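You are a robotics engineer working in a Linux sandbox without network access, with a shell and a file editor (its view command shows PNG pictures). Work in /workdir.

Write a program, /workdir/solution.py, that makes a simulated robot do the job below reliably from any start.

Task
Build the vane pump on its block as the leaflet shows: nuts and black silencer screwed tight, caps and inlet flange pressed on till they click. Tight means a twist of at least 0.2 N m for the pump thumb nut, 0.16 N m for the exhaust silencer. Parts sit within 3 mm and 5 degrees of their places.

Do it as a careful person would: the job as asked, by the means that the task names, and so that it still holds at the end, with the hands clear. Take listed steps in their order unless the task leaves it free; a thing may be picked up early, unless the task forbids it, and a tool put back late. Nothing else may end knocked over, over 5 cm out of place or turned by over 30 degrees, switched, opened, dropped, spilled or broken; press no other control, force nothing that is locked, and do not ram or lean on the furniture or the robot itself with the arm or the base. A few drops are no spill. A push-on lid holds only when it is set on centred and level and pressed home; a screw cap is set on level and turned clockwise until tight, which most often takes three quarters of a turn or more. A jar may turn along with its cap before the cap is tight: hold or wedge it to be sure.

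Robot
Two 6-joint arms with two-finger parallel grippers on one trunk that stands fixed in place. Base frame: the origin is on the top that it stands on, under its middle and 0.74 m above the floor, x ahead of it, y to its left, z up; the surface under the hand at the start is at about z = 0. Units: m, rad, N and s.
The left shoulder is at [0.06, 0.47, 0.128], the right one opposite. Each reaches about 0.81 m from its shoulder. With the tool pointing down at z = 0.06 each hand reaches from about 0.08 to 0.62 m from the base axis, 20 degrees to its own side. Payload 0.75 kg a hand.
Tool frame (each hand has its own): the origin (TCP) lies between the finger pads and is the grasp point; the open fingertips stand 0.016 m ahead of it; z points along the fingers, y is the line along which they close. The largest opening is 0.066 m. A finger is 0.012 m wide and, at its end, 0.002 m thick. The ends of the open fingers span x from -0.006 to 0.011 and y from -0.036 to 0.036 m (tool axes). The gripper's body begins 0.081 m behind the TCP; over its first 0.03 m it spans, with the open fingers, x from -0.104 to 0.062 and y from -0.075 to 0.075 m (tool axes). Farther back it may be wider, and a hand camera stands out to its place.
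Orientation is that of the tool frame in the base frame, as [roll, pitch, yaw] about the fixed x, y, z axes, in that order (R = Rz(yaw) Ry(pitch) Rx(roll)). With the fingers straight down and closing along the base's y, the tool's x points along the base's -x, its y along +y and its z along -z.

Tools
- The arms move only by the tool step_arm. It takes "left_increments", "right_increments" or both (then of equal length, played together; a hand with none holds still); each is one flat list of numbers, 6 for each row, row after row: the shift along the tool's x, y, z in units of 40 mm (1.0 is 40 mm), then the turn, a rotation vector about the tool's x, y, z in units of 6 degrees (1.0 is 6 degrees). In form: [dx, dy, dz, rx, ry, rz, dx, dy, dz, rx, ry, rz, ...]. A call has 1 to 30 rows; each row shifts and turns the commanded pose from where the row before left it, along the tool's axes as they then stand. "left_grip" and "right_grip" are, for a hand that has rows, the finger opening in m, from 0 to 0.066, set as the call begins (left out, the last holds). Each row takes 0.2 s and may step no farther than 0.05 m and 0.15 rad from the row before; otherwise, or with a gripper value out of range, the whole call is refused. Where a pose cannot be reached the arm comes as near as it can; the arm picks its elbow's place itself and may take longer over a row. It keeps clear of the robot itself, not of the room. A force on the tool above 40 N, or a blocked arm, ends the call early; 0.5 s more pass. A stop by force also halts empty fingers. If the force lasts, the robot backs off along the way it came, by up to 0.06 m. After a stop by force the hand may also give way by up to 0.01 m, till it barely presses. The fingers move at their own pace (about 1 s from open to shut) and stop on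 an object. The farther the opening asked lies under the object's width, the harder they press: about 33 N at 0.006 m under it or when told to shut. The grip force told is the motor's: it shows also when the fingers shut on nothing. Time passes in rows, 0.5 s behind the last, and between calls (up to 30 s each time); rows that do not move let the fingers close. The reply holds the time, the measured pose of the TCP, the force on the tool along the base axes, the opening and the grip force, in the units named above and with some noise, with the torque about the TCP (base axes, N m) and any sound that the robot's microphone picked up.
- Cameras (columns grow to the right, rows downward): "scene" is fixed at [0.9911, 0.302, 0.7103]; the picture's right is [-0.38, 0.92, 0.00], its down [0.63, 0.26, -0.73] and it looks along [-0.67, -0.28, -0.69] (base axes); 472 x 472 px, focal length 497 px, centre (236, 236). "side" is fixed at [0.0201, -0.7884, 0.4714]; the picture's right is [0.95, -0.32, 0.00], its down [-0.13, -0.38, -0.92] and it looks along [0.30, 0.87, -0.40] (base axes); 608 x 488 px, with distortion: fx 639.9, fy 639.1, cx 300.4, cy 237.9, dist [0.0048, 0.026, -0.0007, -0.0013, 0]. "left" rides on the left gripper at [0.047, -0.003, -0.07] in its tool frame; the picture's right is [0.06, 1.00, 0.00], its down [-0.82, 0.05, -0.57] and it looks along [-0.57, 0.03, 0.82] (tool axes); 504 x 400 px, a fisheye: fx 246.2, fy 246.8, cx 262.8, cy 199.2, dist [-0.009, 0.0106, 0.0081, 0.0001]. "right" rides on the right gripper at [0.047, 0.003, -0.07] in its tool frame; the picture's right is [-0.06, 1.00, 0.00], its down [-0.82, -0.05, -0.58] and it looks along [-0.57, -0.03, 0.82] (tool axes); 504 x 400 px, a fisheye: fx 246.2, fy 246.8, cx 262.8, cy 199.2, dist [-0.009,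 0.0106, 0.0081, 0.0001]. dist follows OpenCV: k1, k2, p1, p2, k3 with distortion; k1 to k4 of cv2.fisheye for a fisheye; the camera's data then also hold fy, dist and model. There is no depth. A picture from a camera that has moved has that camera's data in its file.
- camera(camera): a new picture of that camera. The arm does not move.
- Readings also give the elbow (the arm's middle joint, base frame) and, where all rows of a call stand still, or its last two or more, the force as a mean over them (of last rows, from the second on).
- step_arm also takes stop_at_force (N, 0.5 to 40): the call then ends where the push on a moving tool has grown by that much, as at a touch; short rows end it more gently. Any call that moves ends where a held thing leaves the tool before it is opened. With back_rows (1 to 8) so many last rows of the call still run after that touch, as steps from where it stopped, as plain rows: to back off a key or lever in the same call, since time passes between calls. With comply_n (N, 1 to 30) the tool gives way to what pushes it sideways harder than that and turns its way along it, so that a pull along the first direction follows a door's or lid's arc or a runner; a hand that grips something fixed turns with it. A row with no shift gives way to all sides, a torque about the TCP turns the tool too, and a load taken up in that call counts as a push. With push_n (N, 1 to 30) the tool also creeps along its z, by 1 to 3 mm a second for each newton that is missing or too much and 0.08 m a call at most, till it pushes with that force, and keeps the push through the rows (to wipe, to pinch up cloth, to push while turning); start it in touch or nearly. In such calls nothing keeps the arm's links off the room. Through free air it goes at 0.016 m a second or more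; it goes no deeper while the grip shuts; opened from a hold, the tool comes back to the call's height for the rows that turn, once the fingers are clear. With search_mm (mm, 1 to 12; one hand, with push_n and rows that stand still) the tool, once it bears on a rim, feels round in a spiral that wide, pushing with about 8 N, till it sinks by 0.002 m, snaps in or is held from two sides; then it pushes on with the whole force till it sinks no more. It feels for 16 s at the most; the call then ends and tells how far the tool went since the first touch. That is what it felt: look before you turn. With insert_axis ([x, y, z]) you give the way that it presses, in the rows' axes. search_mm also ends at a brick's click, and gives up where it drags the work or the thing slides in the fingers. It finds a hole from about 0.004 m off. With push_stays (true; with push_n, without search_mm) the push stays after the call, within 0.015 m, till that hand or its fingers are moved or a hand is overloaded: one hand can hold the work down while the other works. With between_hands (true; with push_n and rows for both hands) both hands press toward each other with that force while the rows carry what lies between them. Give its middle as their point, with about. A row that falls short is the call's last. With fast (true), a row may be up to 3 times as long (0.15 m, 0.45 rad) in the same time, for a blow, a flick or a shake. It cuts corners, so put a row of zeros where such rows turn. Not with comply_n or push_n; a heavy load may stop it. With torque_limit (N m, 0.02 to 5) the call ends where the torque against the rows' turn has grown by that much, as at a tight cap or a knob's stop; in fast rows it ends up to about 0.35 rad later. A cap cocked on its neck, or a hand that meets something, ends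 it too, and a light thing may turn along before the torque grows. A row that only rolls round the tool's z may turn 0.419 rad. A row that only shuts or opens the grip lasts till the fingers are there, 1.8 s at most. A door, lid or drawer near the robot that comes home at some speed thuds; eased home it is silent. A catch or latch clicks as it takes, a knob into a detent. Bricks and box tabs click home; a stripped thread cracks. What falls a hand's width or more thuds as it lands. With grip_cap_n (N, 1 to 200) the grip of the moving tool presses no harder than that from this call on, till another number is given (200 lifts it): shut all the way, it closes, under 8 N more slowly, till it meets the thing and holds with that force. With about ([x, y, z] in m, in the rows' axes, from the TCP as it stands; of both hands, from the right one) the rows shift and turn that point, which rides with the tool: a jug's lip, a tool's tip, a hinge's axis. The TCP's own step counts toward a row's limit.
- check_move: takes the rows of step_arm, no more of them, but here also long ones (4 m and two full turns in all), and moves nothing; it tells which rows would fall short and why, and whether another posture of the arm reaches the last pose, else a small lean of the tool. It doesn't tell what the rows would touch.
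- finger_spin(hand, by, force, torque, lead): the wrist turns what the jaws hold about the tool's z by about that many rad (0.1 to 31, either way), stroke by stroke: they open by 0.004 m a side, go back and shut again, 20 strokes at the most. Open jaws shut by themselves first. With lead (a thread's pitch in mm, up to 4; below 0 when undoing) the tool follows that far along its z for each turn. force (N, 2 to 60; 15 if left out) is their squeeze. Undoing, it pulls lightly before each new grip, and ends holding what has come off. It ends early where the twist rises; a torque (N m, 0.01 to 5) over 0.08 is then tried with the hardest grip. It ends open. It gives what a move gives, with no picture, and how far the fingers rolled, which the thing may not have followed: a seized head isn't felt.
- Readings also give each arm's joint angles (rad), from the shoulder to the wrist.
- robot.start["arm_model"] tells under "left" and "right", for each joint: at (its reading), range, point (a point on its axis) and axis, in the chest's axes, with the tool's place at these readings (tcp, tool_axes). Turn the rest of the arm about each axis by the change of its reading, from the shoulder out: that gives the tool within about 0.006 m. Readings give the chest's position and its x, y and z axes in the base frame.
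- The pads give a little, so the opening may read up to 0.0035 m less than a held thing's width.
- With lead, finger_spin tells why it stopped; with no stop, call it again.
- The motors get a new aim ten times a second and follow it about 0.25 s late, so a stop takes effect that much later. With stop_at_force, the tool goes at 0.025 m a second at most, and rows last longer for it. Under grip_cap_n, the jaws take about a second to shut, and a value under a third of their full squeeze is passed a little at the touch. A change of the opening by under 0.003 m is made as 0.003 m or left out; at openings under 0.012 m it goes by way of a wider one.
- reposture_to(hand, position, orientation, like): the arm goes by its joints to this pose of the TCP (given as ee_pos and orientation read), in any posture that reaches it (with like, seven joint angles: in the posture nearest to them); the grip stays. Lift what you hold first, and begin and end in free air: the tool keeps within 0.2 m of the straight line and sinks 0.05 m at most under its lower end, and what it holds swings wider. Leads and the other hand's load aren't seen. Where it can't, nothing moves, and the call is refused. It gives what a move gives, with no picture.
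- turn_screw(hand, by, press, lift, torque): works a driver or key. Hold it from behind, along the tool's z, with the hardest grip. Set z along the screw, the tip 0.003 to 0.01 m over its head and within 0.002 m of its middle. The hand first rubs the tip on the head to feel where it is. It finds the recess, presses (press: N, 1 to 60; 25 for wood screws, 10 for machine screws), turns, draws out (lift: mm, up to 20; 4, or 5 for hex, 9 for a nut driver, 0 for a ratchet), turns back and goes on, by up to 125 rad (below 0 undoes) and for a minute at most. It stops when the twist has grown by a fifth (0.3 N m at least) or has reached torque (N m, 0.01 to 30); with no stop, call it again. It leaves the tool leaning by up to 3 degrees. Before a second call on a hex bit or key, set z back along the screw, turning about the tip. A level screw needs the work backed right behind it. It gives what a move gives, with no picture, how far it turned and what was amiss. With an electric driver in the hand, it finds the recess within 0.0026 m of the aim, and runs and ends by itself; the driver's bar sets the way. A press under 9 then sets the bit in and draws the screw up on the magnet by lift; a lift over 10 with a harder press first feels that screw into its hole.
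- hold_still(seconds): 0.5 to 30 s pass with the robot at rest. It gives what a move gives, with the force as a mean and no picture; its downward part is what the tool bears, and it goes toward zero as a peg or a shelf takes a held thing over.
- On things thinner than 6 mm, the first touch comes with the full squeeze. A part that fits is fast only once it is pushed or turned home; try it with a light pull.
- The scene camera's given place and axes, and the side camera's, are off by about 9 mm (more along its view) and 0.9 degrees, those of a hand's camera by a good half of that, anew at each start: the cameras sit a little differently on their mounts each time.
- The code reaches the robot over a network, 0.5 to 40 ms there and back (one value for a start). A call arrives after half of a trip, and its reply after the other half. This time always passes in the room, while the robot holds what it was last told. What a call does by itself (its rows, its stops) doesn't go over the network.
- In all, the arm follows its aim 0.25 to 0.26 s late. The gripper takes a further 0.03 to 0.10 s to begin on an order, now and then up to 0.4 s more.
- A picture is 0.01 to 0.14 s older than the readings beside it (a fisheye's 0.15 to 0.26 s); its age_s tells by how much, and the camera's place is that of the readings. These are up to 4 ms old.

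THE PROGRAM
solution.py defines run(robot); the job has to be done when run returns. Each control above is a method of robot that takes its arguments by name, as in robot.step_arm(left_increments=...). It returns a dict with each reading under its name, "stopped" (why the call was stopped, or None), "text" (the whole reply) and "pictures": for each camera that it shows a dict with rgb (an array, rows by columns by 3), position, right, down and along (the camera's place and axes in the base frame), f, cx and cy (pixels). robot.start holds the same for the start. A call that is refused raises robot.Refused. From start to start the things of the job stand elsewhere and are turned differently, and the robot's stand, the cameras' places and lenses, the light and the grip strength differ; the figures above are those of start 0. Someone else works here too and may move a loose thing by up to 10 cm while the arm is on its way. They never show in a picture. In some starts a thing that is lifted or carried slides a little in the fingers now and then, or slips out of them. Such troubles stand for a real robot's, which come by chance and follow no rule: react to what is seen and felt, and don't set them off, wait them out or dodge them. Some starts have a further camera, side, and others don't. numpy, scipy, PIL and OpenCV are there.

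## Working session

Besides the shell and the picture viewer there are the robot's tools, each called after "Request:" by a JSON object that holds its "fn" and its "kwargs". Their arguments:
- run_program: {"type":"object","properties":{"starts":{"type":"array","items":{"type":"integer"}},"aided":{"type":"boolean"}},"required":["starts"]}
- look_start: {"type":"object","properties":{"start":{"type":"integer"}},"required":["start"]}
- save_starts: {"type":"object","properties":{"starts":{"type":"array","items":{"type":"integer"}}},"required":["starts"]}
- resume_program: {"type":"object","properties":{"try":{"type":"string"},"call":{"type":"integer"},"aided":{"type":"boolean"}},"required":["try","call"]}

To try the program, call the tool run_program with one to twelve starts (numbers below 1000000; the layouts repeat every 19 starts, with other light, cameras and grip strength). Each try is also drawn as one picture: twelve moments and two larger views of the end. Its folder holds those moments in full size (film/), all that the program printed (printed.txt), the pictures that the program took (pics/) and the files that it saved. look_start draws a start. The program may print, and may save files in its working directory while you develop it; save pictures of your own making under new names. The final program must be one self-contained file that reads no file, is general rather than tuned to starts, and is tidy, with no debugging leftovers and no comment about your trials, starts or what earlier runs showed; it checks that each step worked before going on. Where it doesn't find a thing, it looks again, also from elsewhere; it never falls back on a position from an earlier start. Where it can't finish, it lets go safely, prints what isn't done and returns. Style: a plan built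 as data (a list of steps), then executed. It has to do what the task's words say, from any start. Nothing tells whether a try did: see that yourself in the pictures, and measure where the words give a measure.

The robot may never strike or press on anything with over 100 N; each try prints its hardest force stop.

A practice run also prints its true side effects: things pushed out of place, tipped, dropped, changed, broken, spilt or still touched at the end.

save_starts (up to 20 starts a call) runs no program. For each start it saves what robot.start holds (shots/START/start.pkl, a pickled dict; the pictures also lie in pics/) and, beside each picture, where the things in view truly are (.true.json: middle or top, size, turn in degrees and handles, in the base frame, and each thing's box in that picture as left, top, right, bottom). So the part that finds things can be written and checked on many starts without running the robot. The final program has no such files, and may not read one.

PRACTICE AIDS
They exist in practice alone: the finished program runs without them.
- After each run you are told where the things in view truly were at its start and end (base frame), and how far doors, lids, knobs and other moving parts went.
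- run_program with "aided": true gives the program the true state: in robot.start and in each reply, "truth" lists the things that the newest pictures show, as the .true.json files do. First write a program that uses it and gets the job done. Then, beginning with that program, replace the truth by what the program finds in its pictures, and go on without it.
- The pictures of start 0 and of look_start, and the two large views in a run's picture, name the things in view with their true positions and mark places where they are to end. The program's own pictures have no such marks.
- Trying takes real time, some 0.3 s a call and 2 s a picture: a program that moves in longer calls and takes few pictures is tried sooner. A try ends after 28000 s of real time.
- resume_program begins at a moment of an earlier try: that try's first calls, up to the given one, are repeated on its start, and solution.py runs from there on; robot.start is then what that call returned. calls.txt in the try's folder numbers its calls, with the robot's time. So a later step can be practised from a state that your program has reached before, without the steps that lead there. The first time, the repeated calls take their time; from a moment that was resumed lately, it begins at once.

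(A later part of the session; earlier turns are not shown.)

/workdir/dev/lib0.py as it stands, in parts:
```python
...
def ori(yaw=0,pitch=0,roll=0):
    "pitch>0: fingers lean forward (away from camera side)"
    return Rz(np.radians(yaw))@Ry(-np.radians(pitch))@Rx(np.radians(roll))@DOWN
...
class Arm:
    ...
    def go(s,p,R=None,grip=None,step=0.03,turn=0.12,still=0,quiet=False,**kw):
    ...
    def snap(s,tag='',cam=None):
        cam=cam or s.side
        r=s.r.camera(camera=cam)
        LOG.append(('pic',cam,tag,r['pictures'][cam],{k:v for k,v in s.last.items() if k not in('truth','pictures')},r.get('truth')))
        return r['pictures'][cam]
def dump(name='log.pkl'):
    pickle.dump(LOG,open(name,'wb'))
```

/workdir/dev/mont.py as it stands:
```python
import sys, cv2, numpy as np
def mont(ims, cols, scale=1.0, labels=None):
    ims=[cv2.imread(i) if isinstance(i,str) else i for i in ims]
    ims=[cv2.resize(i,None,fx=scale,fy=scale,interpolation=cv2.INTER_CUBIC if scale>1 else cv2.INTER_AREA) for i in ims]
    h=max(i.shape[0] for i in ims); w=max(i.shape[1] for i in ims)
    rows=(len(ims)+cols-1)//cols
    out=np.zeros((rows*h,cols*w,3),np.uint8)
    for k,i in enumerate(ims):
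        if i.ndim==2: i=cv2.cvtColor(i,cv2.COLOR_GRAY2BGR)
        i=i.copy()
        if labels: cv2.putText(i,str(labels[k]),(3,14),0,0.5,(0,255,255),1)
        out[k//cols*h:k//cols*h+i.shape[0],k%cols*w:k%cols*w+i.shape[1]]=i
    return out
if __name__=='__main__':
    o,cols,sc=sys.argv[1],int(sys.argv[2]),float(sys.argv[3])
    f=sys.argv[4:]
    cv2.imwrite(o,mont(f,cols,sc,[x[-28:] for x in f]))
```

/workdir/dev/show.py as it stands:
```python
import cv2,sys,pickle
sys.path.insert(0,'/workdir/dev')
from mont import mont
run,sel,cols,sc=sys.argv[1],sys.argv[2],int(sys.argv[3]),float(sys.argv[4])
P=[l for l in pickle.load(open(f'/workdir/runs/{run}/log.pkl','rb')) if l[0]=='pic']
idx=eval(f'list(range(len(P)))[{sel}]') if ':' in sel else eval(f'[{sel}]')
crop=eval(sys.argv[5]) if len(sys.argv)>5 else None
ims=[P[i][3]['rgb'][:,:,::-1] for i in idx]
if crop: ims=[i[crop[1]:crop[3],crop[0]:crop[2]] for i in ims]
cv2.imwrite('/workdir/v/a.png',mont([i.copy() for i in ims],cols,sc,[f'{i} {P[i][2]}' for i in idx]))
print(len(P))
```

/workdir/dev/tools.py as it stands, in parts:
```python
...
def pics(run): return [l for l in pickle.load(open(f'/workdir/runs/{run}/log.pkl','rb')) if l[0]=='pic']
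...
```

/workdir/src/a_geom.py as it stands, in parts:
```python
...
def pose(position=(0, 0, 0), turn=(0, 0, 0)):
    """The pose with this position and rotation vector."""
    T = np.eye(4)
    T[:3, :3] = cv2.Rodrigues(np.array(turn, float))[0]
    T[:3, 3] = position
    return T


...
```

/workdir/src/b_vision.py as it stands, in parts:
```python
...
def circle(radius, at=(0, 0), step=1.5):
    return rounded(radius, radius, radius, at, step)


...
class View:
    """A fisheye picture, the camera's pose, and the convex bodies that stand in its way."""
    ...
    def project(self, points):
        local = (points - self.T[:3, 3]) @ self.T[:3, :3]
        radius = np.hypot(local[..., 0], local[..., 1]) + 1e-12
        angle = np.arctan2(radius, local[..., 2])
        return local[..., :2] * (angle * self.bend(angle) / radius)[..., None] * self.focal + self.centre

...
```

View /workdir/v/a.png

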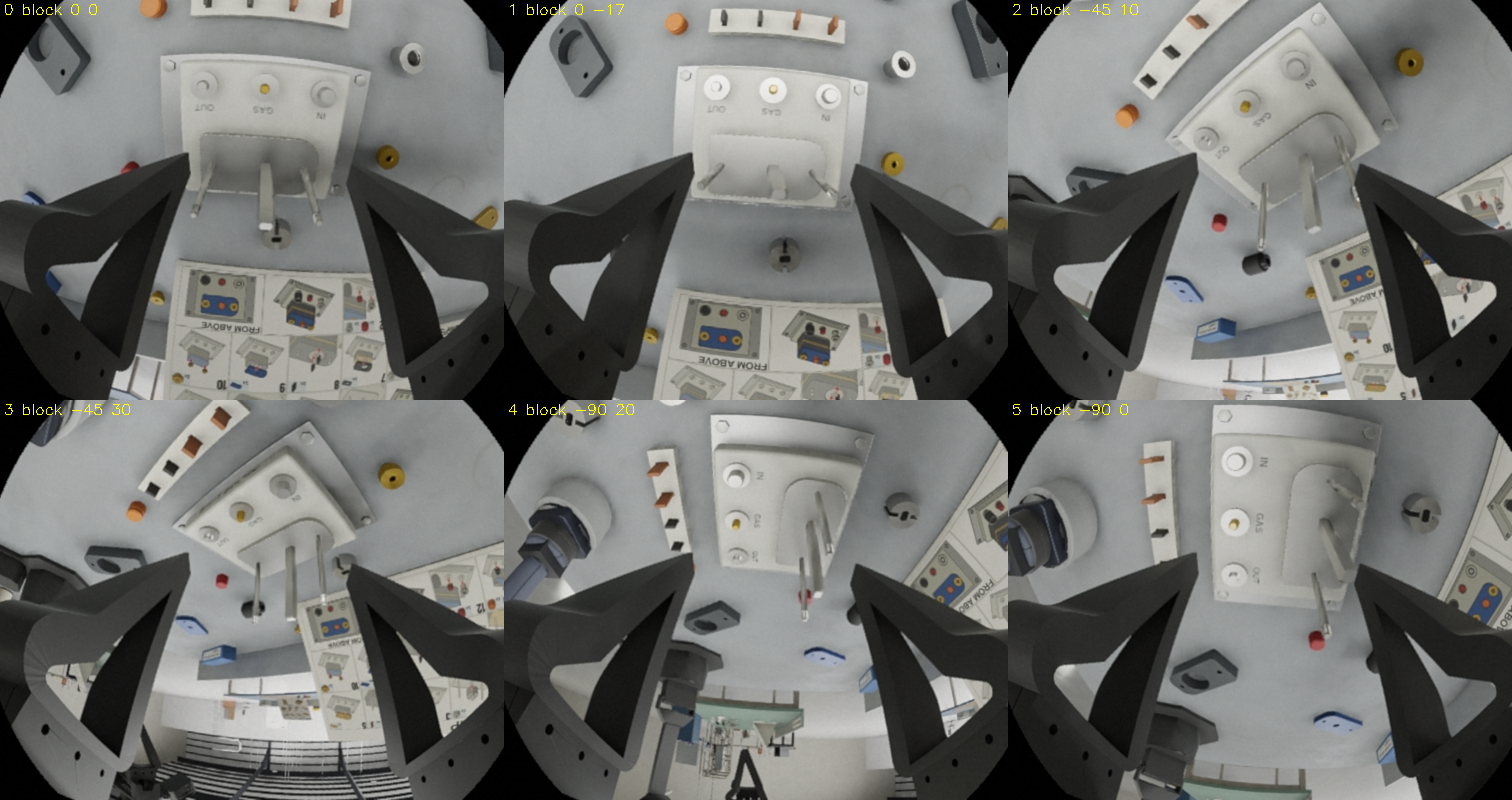

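```bash
cd /workdir; cat > solution.py <<'EOF'
exec(open('/workdir/dev/lib0.py').read())
def run(robot):
    L=Arm(robot,'left'); Rr=Arm(robot,'right')
    for A,p in ((L,[0.25,0.25,0.25]),(Rr,[0.25,-0.25,0.25])):
        r=robot.reposture_to(hand=A.side,position=p,orientation=[np.pi,0,np.pi]); A.last=r; A.p=np.array(p); A.R=ori(0)
    for A,sg in ((L,1),(Rr,-1)):
        A.go([0.2,0.3*sg,0.16],ori(0,-35))
        for g in (0.066,0.056,0.046,0.036,0.026,0.016,0.008,0.004,0.0):
            A.go(A.p,grip=g,still=4,quiet=True)
            print(g,A.last[A.side+'_finger_gap'],A.last[A.side+'_finger_force'])
            A.snap('gap %g'%g)
    # the left hand looks at the right gripper
    Rr.go([0.25,-0.07,0.2],ori(90),grip=0.02)
    L.go([0.25,0.2,0.3],ori(-90,0),grip=0.066)
    for yaw in (90,45,0,-45):
        Rr.go([0.25,-0.07,0.2],ori(yaw),still=2)
        L.go([0.25,0.12,0.25],ori(-90,75),still=2)
        L.snap('other %d'%yaw)
    dump()
EOF
```

```text
(no output)
```

Request:
{"fn": "run_program", "kwargs": {"starts": [5]}}

```text
start 5: the program ran to its end; ended at 60 s after 54 calls; force stops 0; side effects: none; picture: runs/006_start5/film.png
truly, at the start (base frame, m): tall rotor middle [0.061, 0.122, 0.015], turned 58.0 degrees; tall stator middle [0.082, 0.266, 0.015], turned 26.0 degrees; dividing plate middle [0.383, 0.378, 0.005], turned -37.0 degrees; short rotor middle [0.392, 0.028, 0.01], turned -84.0 degrees; short stator middle [0.159, -0.24, 0.01], turned 39.0 degrees; end plate middle [0.413, -0.385, 0.006], turned -33.0 degrees; brown vane middle [0.14, 0.054, 0.019], turned -90.0 degrees; brown vane middle [0.14, 0.018, 0.019], turned -90.0 degrees; black vane middle [0.14, -0.018, 0.014], turned -90.0 degrees; black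 vane middle [0.14, -0.054, 0.014], turned -90.0 degrees; pump thumb nut middle [0.275, 0.138, 0.009], turned 71.0 degrees; pump thumb nut middle [0.566, -0.164, 0.009], turned -97.0 degrees; shaft cap middle [0.141, -0.107, 0.009], turned 24.0 degrees; inlet flange middle [0.168, 0.13, 0.015], turned 170.0 degrees; ballast cap middle [0.316, -0.148, 0.009], turned 23.0 degrees; exhaust silencer middle [0.411, -0.167, 0.016], turned 81.0 degrees
truly, at the end (base frame, m): tall rotor middle [0.061, 0.122, 0.015], turned 58.0 degrees; tall stator middle [0.082, 0.266, 0.015], turned 26.0 degrees; dividing plate middle [0.383, 0.378, 0.005], turned -37.0 degrees; short rotor middle [0.392, 0.028, 0.01], turned -84.0 degrees; short stator middle [0.159, -0.24, 0.01], turned 39.0 degrees; end plate middle [0.413, -0.385, 0.006], turned -33.0 degrees; brown vane middle [0.14, 0.054, 0.019], turned -90.0 degrees; brown vane middle [0.14, 0.018, 0.019], turned -90.0 degrees; black vane middle [0.14, -0.018, 0.014], turned -90.0 degrees; black vane middle [0.14, -0.054, 0.014], turned -90.0 degrees; pump thumb nut middle [0.275, 0.138, 0.009], turned 71.0 degrees; pump thumb nut middle [0.566, -0.164, 0.009], turned -97.0 degrees; shaft cap middle [0.141, -0.107, 0.009], turned 24.0 degrees; inlet flange middle [0.168, 0.13, 0.015], turned 170.0 degrees; ballast cap middle [0.316, -0.148, 0.009], turned 23.0 degrees; exhaust silencer middle [0.411, -0.167, 0.016], turned 81.0 degrees
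left cmd [0.2  0.3  0.16] err [ 1.6 -0.8  0.6] dq mrad [ 5.5 -3.2 -5.  -7.7 -5.9  7.3] F [1.7, -1.6, 2.8] 
0.066 0.0661 0.0
0.056 0.056 0.0
0.046 0.0458 0.0
0.036 0.036 0.0
0.026 0.0259 0.0
0.016 0.0161 0.0
0.008 0.008 0.0
0.004 0.0035 0.0
0.0 0.0 25.2
right cmd [ 0.2  -0.3   0.16] err [1.  1.  0.4] dq mrad [ 6.5 -6.2 -1.9 -6.3 -9.2  4. ] F [0.8, 2.7, 4.1] 
0.066 0.0661 0.0
0.056 0.056 0.0
0.046 0.0458 0.1
0.036 0.036 0.2
0.026 0.0259 0.1
0.016 0.0161 0.0
0.008 0.008 0.0
0.004 0.0032 0.1
0.0 0.0 25.8
right cmd [ 0.25 -0.07  0.2 ] err [-0.5 -2.6 -7. ] dq mrad [-4.4  2.7 19.5  6.3 -5.9  2.9] F [-7.6, -17.1, -7.4] 
left cmd [0.25 0.2  0.3 ] err [-0.9  1.2 -5.5] dq mrad [ 0.   0.7 18.   0.2 -4.   5.3] F [-6.3, 9.8, -9.7] 
right cmd [ 0.25 -0.07  0.2 ] err [-0.5 -1.4 -6.5] dq mrad [-1.9  4.  15.7  3.5 -7.1  1.3] F [-2.8, -9.4, -3.2] 
left cmd [0.25 0.12 0.25] err [ 0.  -0.2 -0.1] dq mrad [ -0.4   1.4  -4.5 -10.8   1.7   4.4] F [0.6, -3.3, 6.6] 
right cmd [ 0.25 -0.07  0.2 ] err [-0.2 -0.6 -6.8] dq mrad [ 0.4  7.5 11.6 -1.2 -5.9  0.2] F [-0.2, -0.7, 2.7] 
left cmd [0.25 0.12 0.25] err [-0.5  0.  -1.3] dq mrad [ -0.1   2.   -2.  -11.2   2.1   5.1] F [-0.4, -1.5, 5.5] 
right cmd [ 0.25 -0.07  0.2 ] err [ 0.  -0.8 -6.9] dq mrad [ 0.6  9.1  9.6 -3.  -2.9  3.2] F [-1.6, -4.5, -0.8] 
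left cmd [0.25 0.12 0.25] err [-0.5  0.4 -2.1] dq mrad [ -1.2   2.3  -0.7 -13.    2.8   6.7] F [-1.5, 0.1, 3.6] 
right cmd [ 0.25 -0.07  0.2 ] err [ 0.  -0.5 -7. ] dq mrad [ 1.6  8.8 10.5 -4.6 -5.3 -0.1] F [1.2, 1.8, 2.1] 
left cmd [0.25 0.12 0.25] err [-0.6  0.2 -2.7] dq mrad [ 0.6  2.5  1.3 -9.3 -0.3  4.9] F [-1.3, 0.5, 3.0]
```

```bash
cd /workdir; python3 dev/show.py 006_start5 0,2,4,6,7,8 3 1.2; cp v/a.png v/b.png; python3 dev/show.py 006_start5 18:22 2 1.8
```

```text
22
22
```

View /workdir/v/b.png

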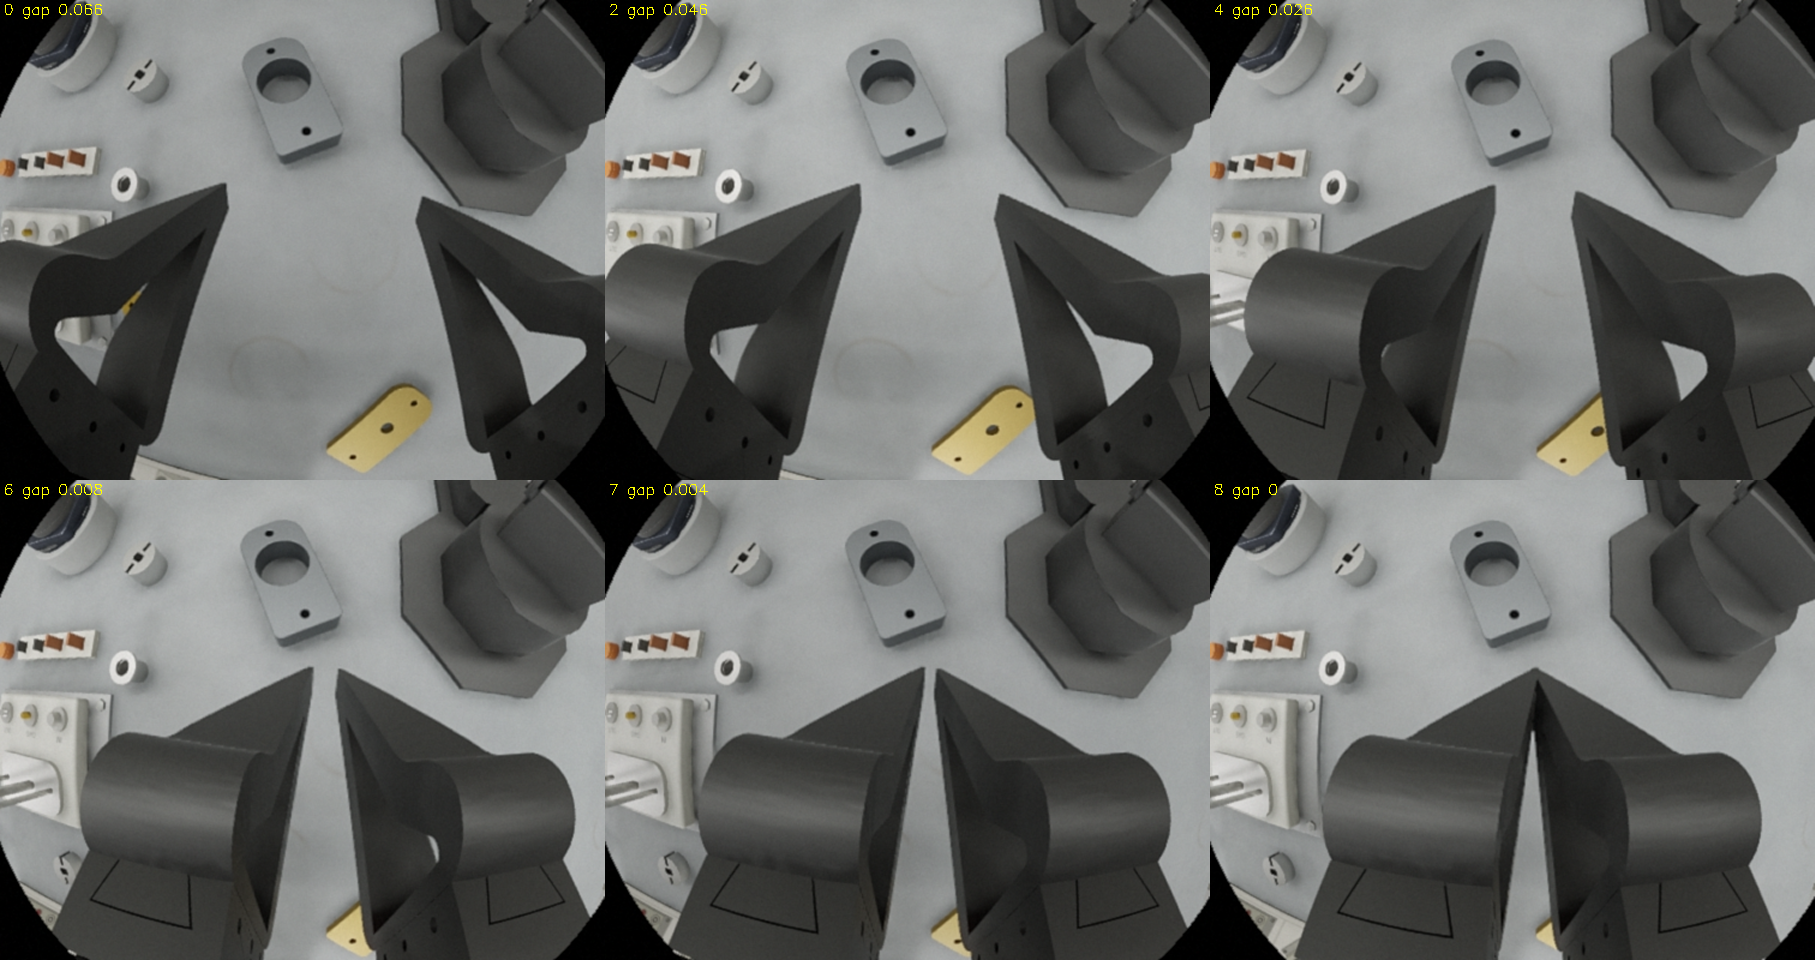

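View /workdir/v/a.png

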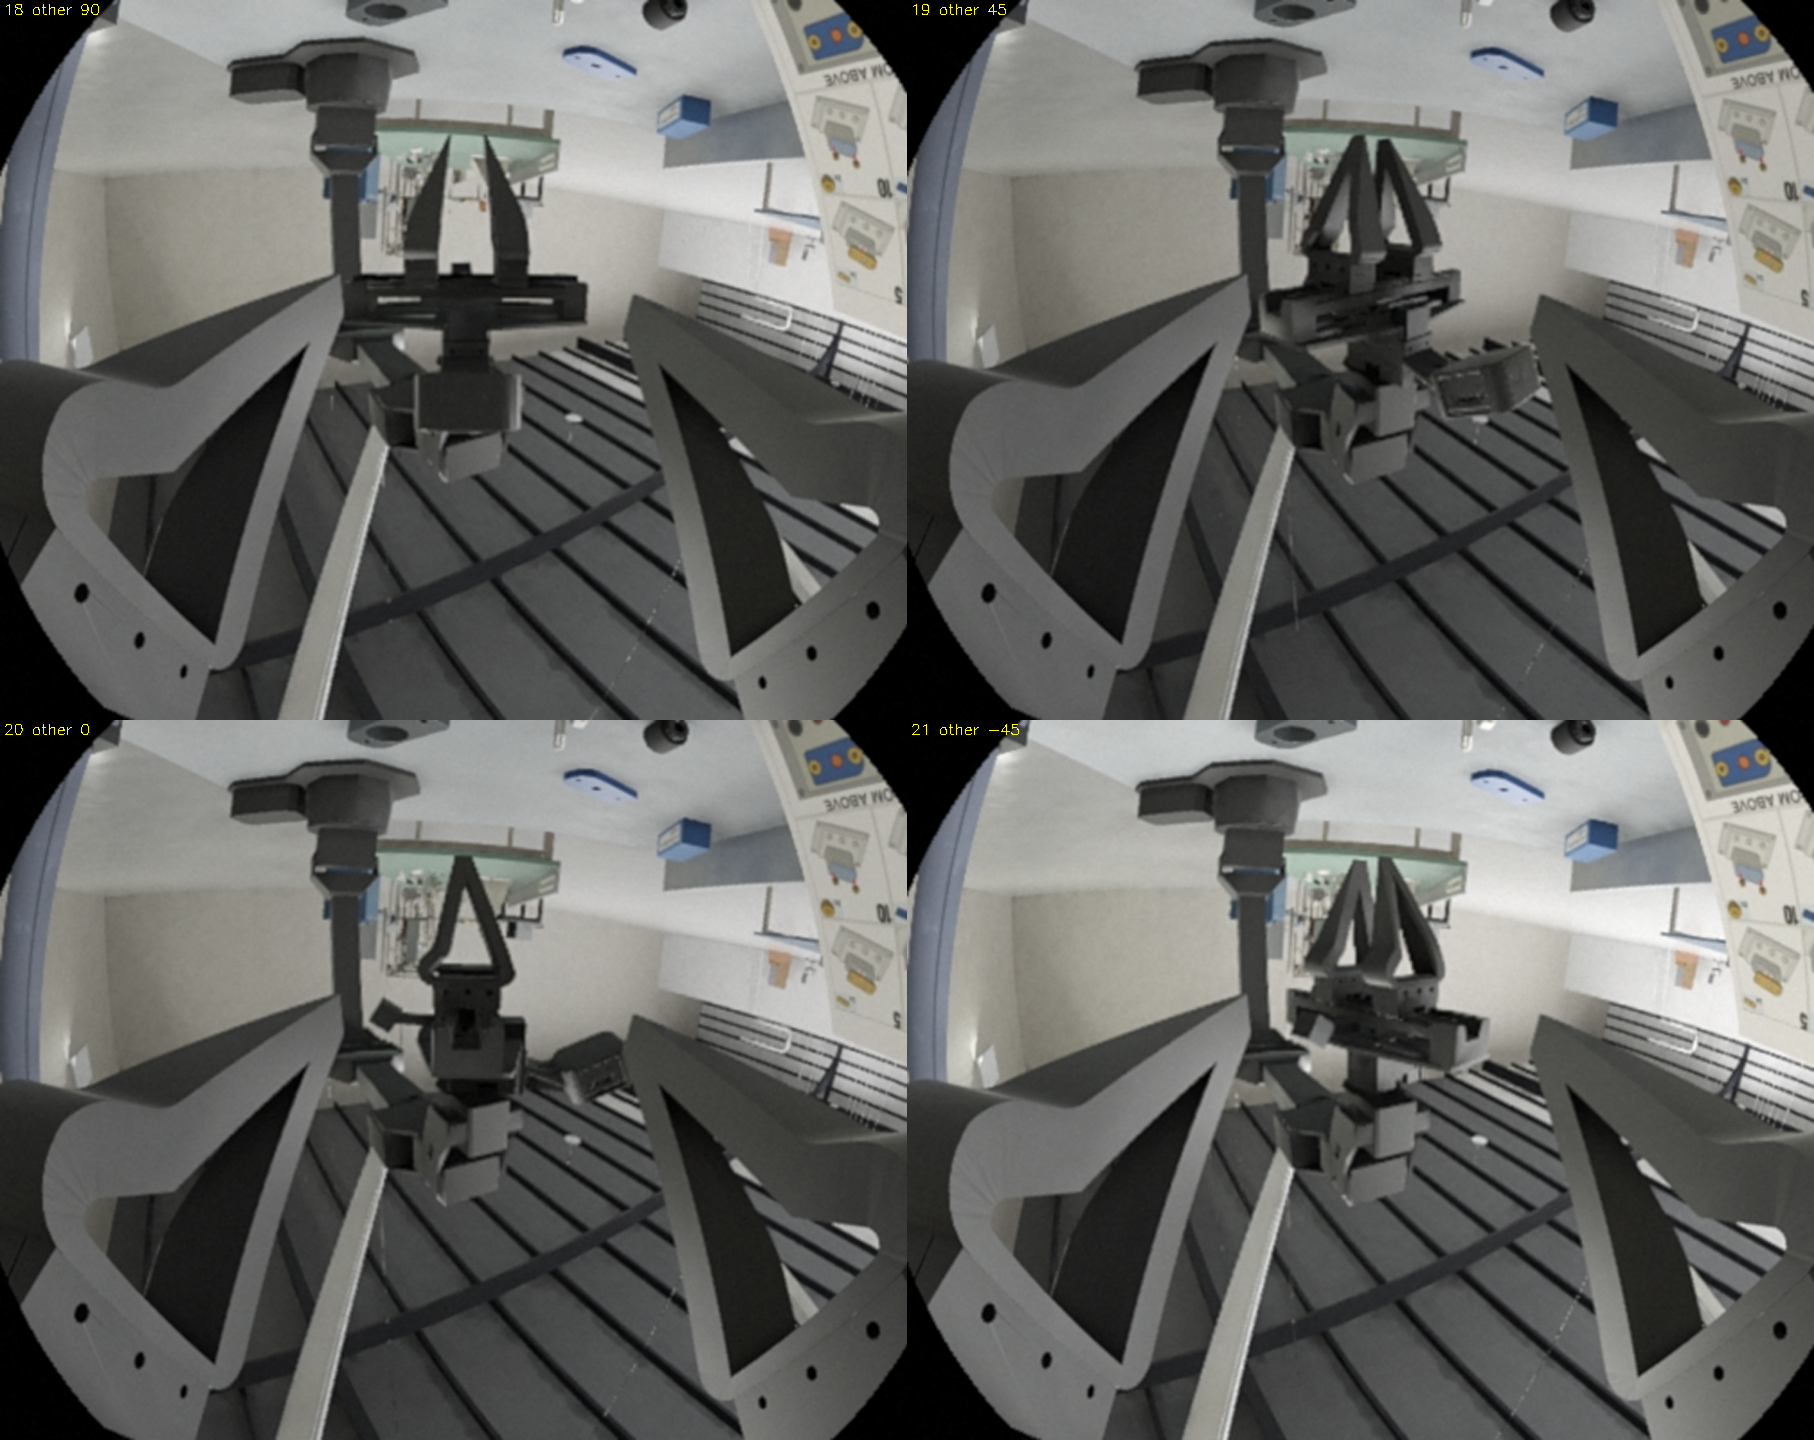

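```bash
cd /workdir; cat > dev/f0.py <<'EOF'
import cv2,pickle,numpy as np
P=[l for l in pickle.load(open('/workdir/runs/006_start5/log.pkl','rb')) if l[0]=='pic']
ims=[]
for i in (0,4):
    im=P[i][3]['rgb'][130:400,:,::-1].astype(np.float32)
    im=(np.clip(im/255,0,1)**0.55*255).astype(np.uint8)
    im=cv2.resize(im,None,fx=3.6,fy=3.6,interpolation=cv2.INTER_CUBIC)
    for x in range(0,504,20):
        for y in range(140,400,20):
            cv2.circle(im,(int((x+.5)*3.6),int((y-130+.5)*3.6)),1,(0,0,255),-1)
        cv2.putText(im,str(x),(int(x*3.6)-10,12),0,0.45,(0,0,200),1)
    for y in range(140,400,20): cv2.putText(im,str(y),(0,int((y-130)*3.6)+4),0,0.45,(0,255,255),1)
    ims.append(im)
cv2.imwrite('/workdir/v/a.png',np.vstack(ims))
EOF
python3 dev/f0.py
```

```text
(no output)
```

View /workdir/v/a.png

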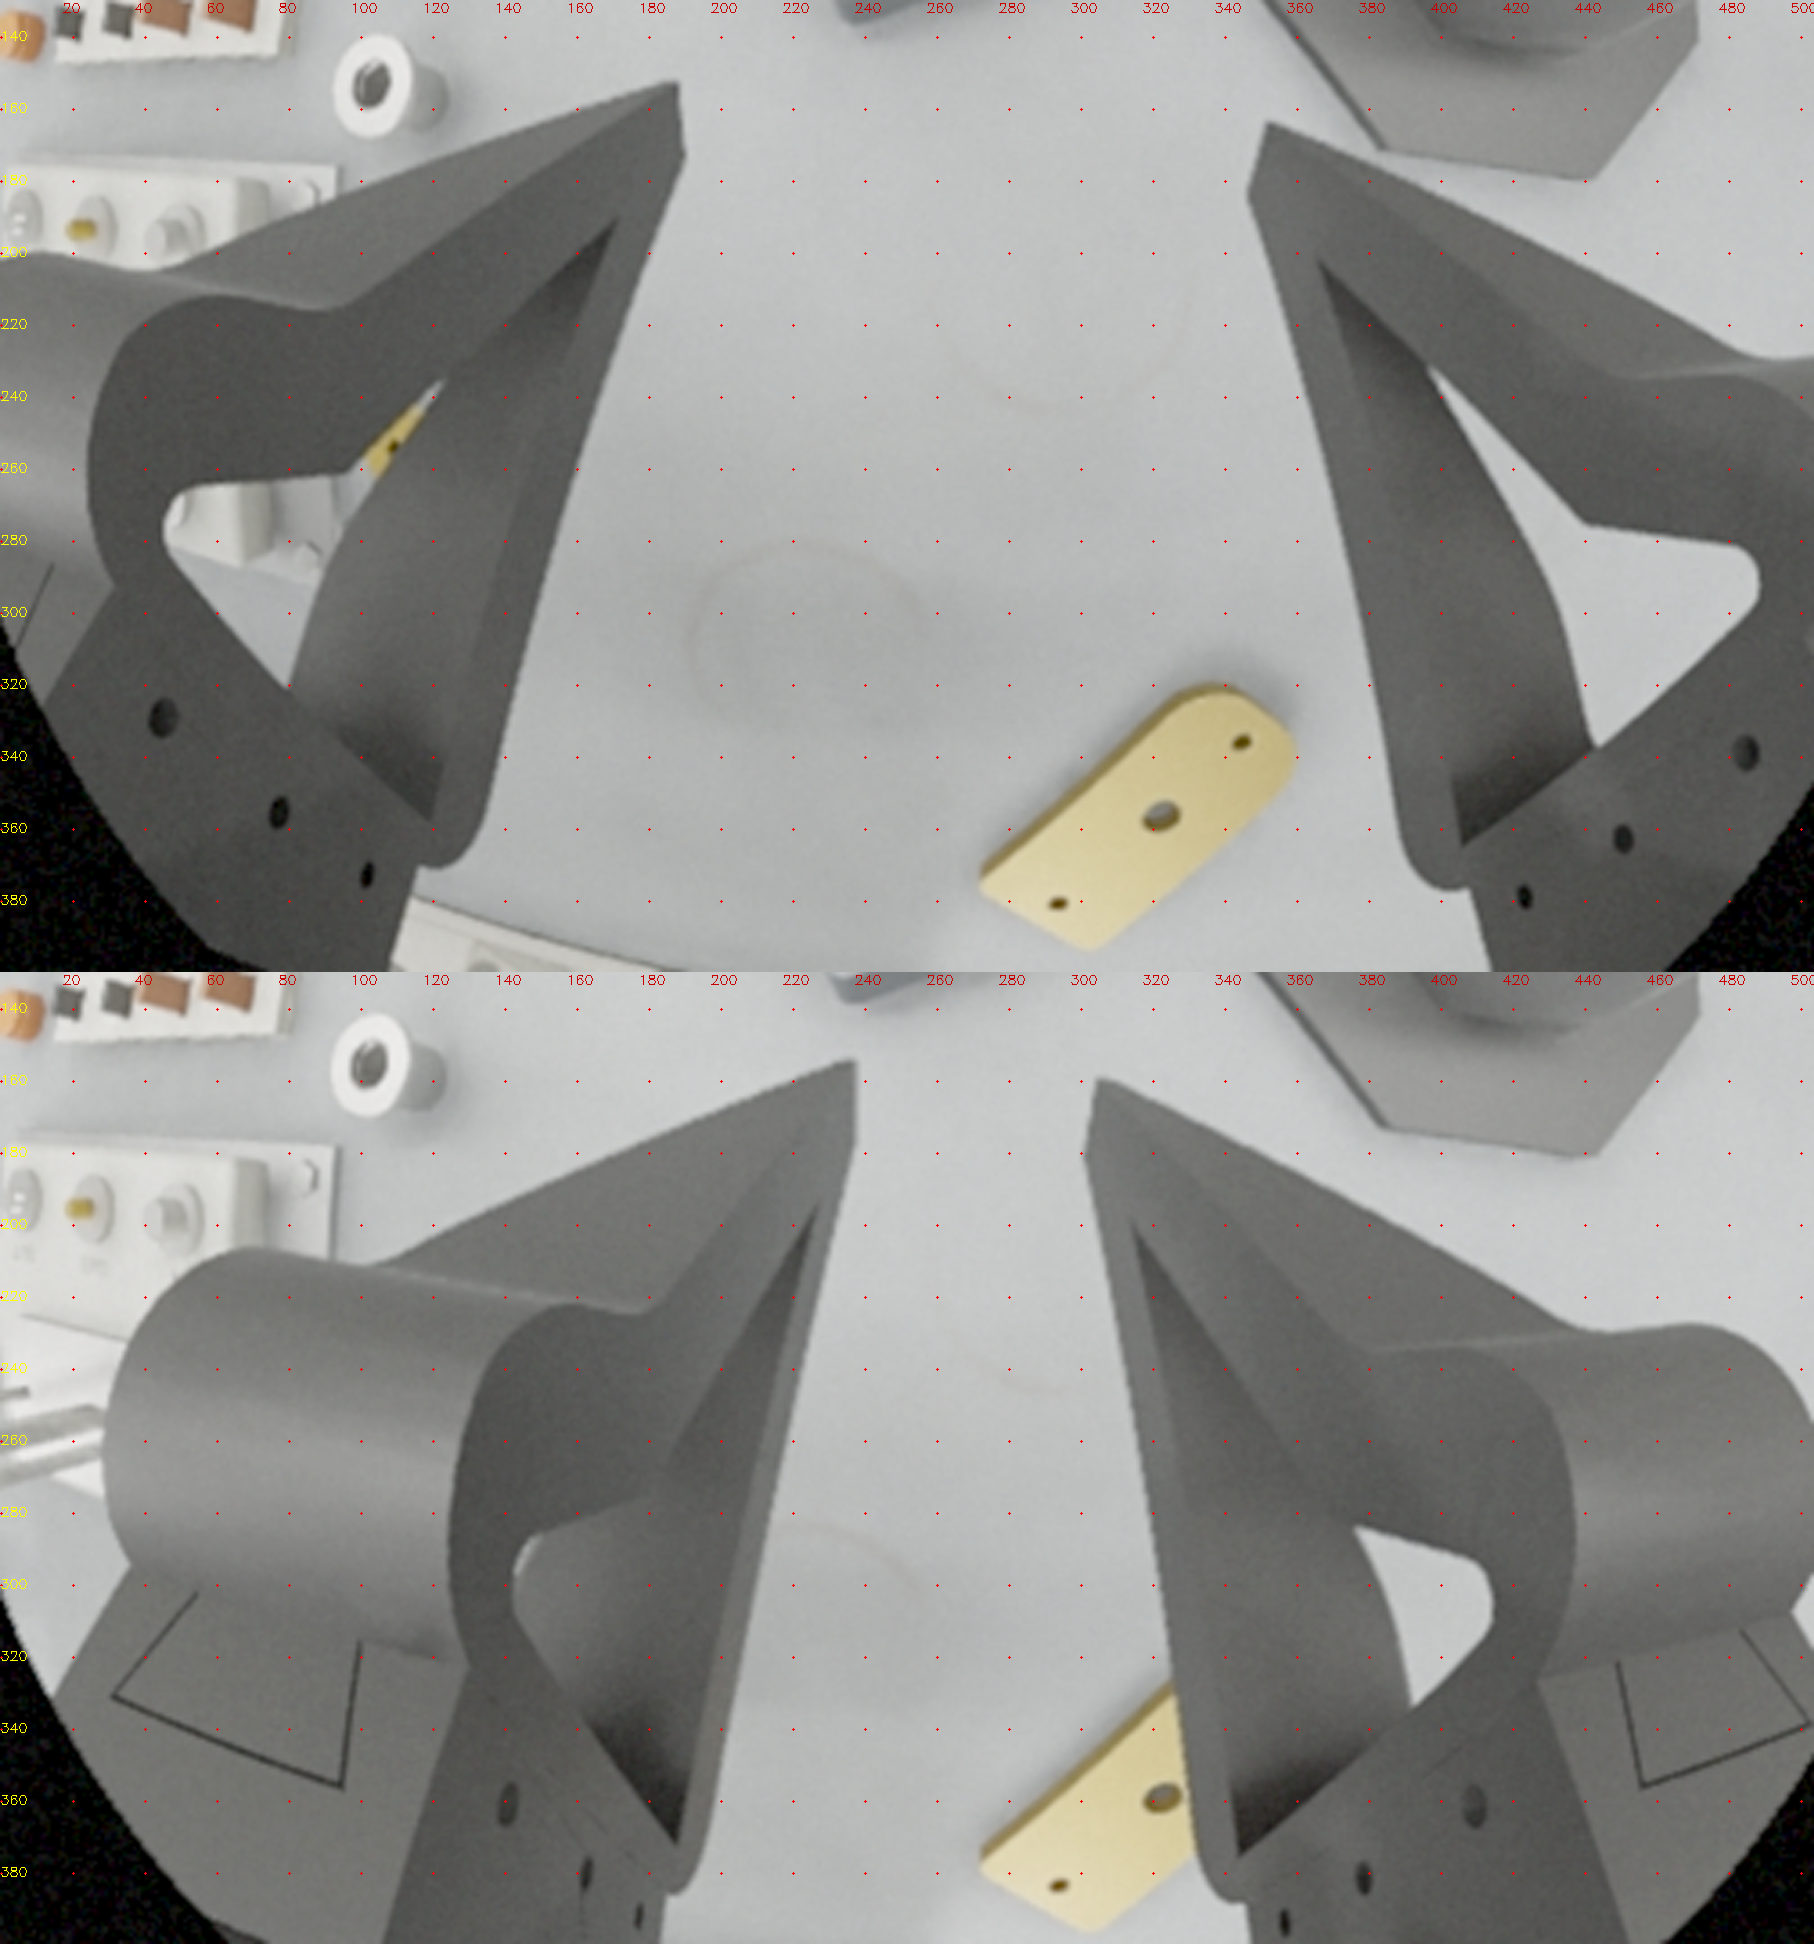

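```bash
cd /workdir; cat dev/blk.py | head -8; cat > dev/f1.py <<'EOF'
exec(open('/workdir/dev/blk.py').read())
from scipy.optimize import least_squares
P=pics('006_start5')
MOUNT={'left':pose([.047,-.003,-.0692],[-0.4900,-0.4622,1.4605]),'right':pose([.0475,.003,-.0705],[-0.4688,-0.4988,1.5755])}
N=None
obs=dict(tipA=[(678,83),(1268,122),(856,1060),(1097,1078)],tipB=[(686,157),(1247,196),(857,1140),(1084,1157)],apex=[(617,216),(1317,254),(819,1202),(1130,1220)],
wbase=[(433,822),(1461,850),(680,1845),(1238,1858)],h1=[(163,718),(1746,752),(508,1805),(1474,1807)],h2=[(279,812),(1623,838),(586,1873),(1365,1879)],h3=[(367,875),(1525,896),(639,1916),(1285,1922)],
ci=[(335,308),(1620,378),(648,1312),(1375,1352)],co=[(160,271),(1755,357),(375,1265),(1590,1332)],wc=[(348,472),(1587,523),(645,1500),(1353,1526)],notch=[(418,866),(1470,887),(668,1893),(1246,1900)],
ji=[(118,585),N,(468,1665),(1537,1680)],jo=[N,N,(132,1565),(1790,1610)],bi=[(225,296),(1745,376),(570,1304),(1455,1349)],bo=[(35,252),N,(255,1246),(1695,1324)],ei=[(87,470),N,(448,1540),(1576,1545)],
low=[(492,775),(1397,815),(705,1820),(1196,1830)])
names=list(obs); v=View(P[0][3],np.eye(4))
def res(x):
    v.T=MOUNT['left']@pose(x[:3],x[3:6]); r=[]
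    X=x[6:].reshape(-1,3)
    for n,p in zip(names,X):
        for k,o in enumerate(obs[n]):
            if o is None: continue
            g=(0.0661,0.0259)[k//2]; s=(-1,1)[k%2]
            uv=np.array([o[0]/3.6-0.5,(o[1]-972*(k//2))/3.6-0.5+130])
            r+=list((v.project(np.array([p[0],s*(p[1]+g/2),p[2]]))-uv)*(1 if n[0] in 'thaw' else 0.2))
    return np.r_[r,(X[0,2]+X[1,2]-0.032)*1e4,(X[0,0]+X[1,0])*1e4,x[3]*1e3]
s=least_squares(res,np.r_[np.zeros(6),np.tile([0,0,-0.02],len(names))],loss='soft_l1',x_scale=0.001)
print(s.x[:3]*1000,s.x[3:6]*57.3,np.abs(s.fun).max(),np.std(s.fun))
for n,p in zip(names,s.x[6:].reshape(-1,3)): print(n,np.round(p*1000,1))
EOF
python3 dev/f1.py
```

```text
for f in ('src/a_geom.py','src/b_vision.py','dev/tools.py'): exec(open('/workdir/'+f).read())
D0=dict(bhx=71,bhy=99,bz=4,hx=65,hy=73,hz=22,hbx=65,hby=73,px=29,phx=28,phy=54,pz=26,py=0,sy=41,sr=2.1,sz=107,tr=2.6,tz=96,shy=5.7,shr=5.6,shf=3.6,shz=112,qx=-44,qy=50,qr=12,qz=26,inr=6,inz=37,gr=3.5,gz=37,outr=4,outz=36,rx=-121,rhx=14,rhy=69,rz=9,R1=20,R2=6,vx=-121,vt=2,vw=6.5,lift=0,sx=29,shx=29,ir2=4.5,bx=63,by=85,bolz=8)
def block(d):
    g=type('D',(),d)
    S=[Prism(rounded(g.bhx,g.bhy,0,step=2.5),0,g.bz,'t'),Prism(rounded(g.hx,g.hy,4,step=2.5),g.bz,g.hz,'t'),Prism(rounded(g.hbx,g.hby,4,step=2.5),g.bz,g.bz+1,'b'),
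       Prism(rounded(g.phx,g.phy,[g.R1,g.R1,g.R2,g.R2],(g.px,g.py),step=2),g.hz,g.pz,'t')]
    for s in (1,-1): S+=[Prism(circle(g.sr,(g.sx,g.py+s*g.sy)),g.pz,g.tz,'s'),Prism(circle(g.tr,(g.sx,g.py+s*g.sy)),g.tz,g.sz,'ts')]
    S.append(Prism(flatted(g.shr,g.shf,(g.shx,g.shy)),g.pz,g.shz,'tbs'))
[-2.375  2.221 -1.261] [-0.    -0.17  -0.622] 4.309454228135792 0.5436633815206512
tipA [ 4.9  0.4 16.1]
tipB [-4.9  0.1 15.9]
apex [-1.4  2.1 -1.8]
wbase [-20.6   7.3 -56.1]
h1 [  9.    8.2 -62.5]
h2 [ -3.1   8.1 -62.6]
h3 [-14.9   7.9 -62.6]
ci [ 16.5   6.1 -39.3]
co [ 16.   24.6 -36.9]
wc [  7.1   6.5 -43.8]
notch [-21.5   7.8 -59.6]
ji [ 15.7   8.5 -59.2]
jo [ 16.2  26.8 -59.4]
bi [ 23.    6.  -46.4]
bo [ 23.   24.8 -44.6]
ei [ 21.4   7.9 -56.8]
low [-29.6   7.6 -50.1]
```

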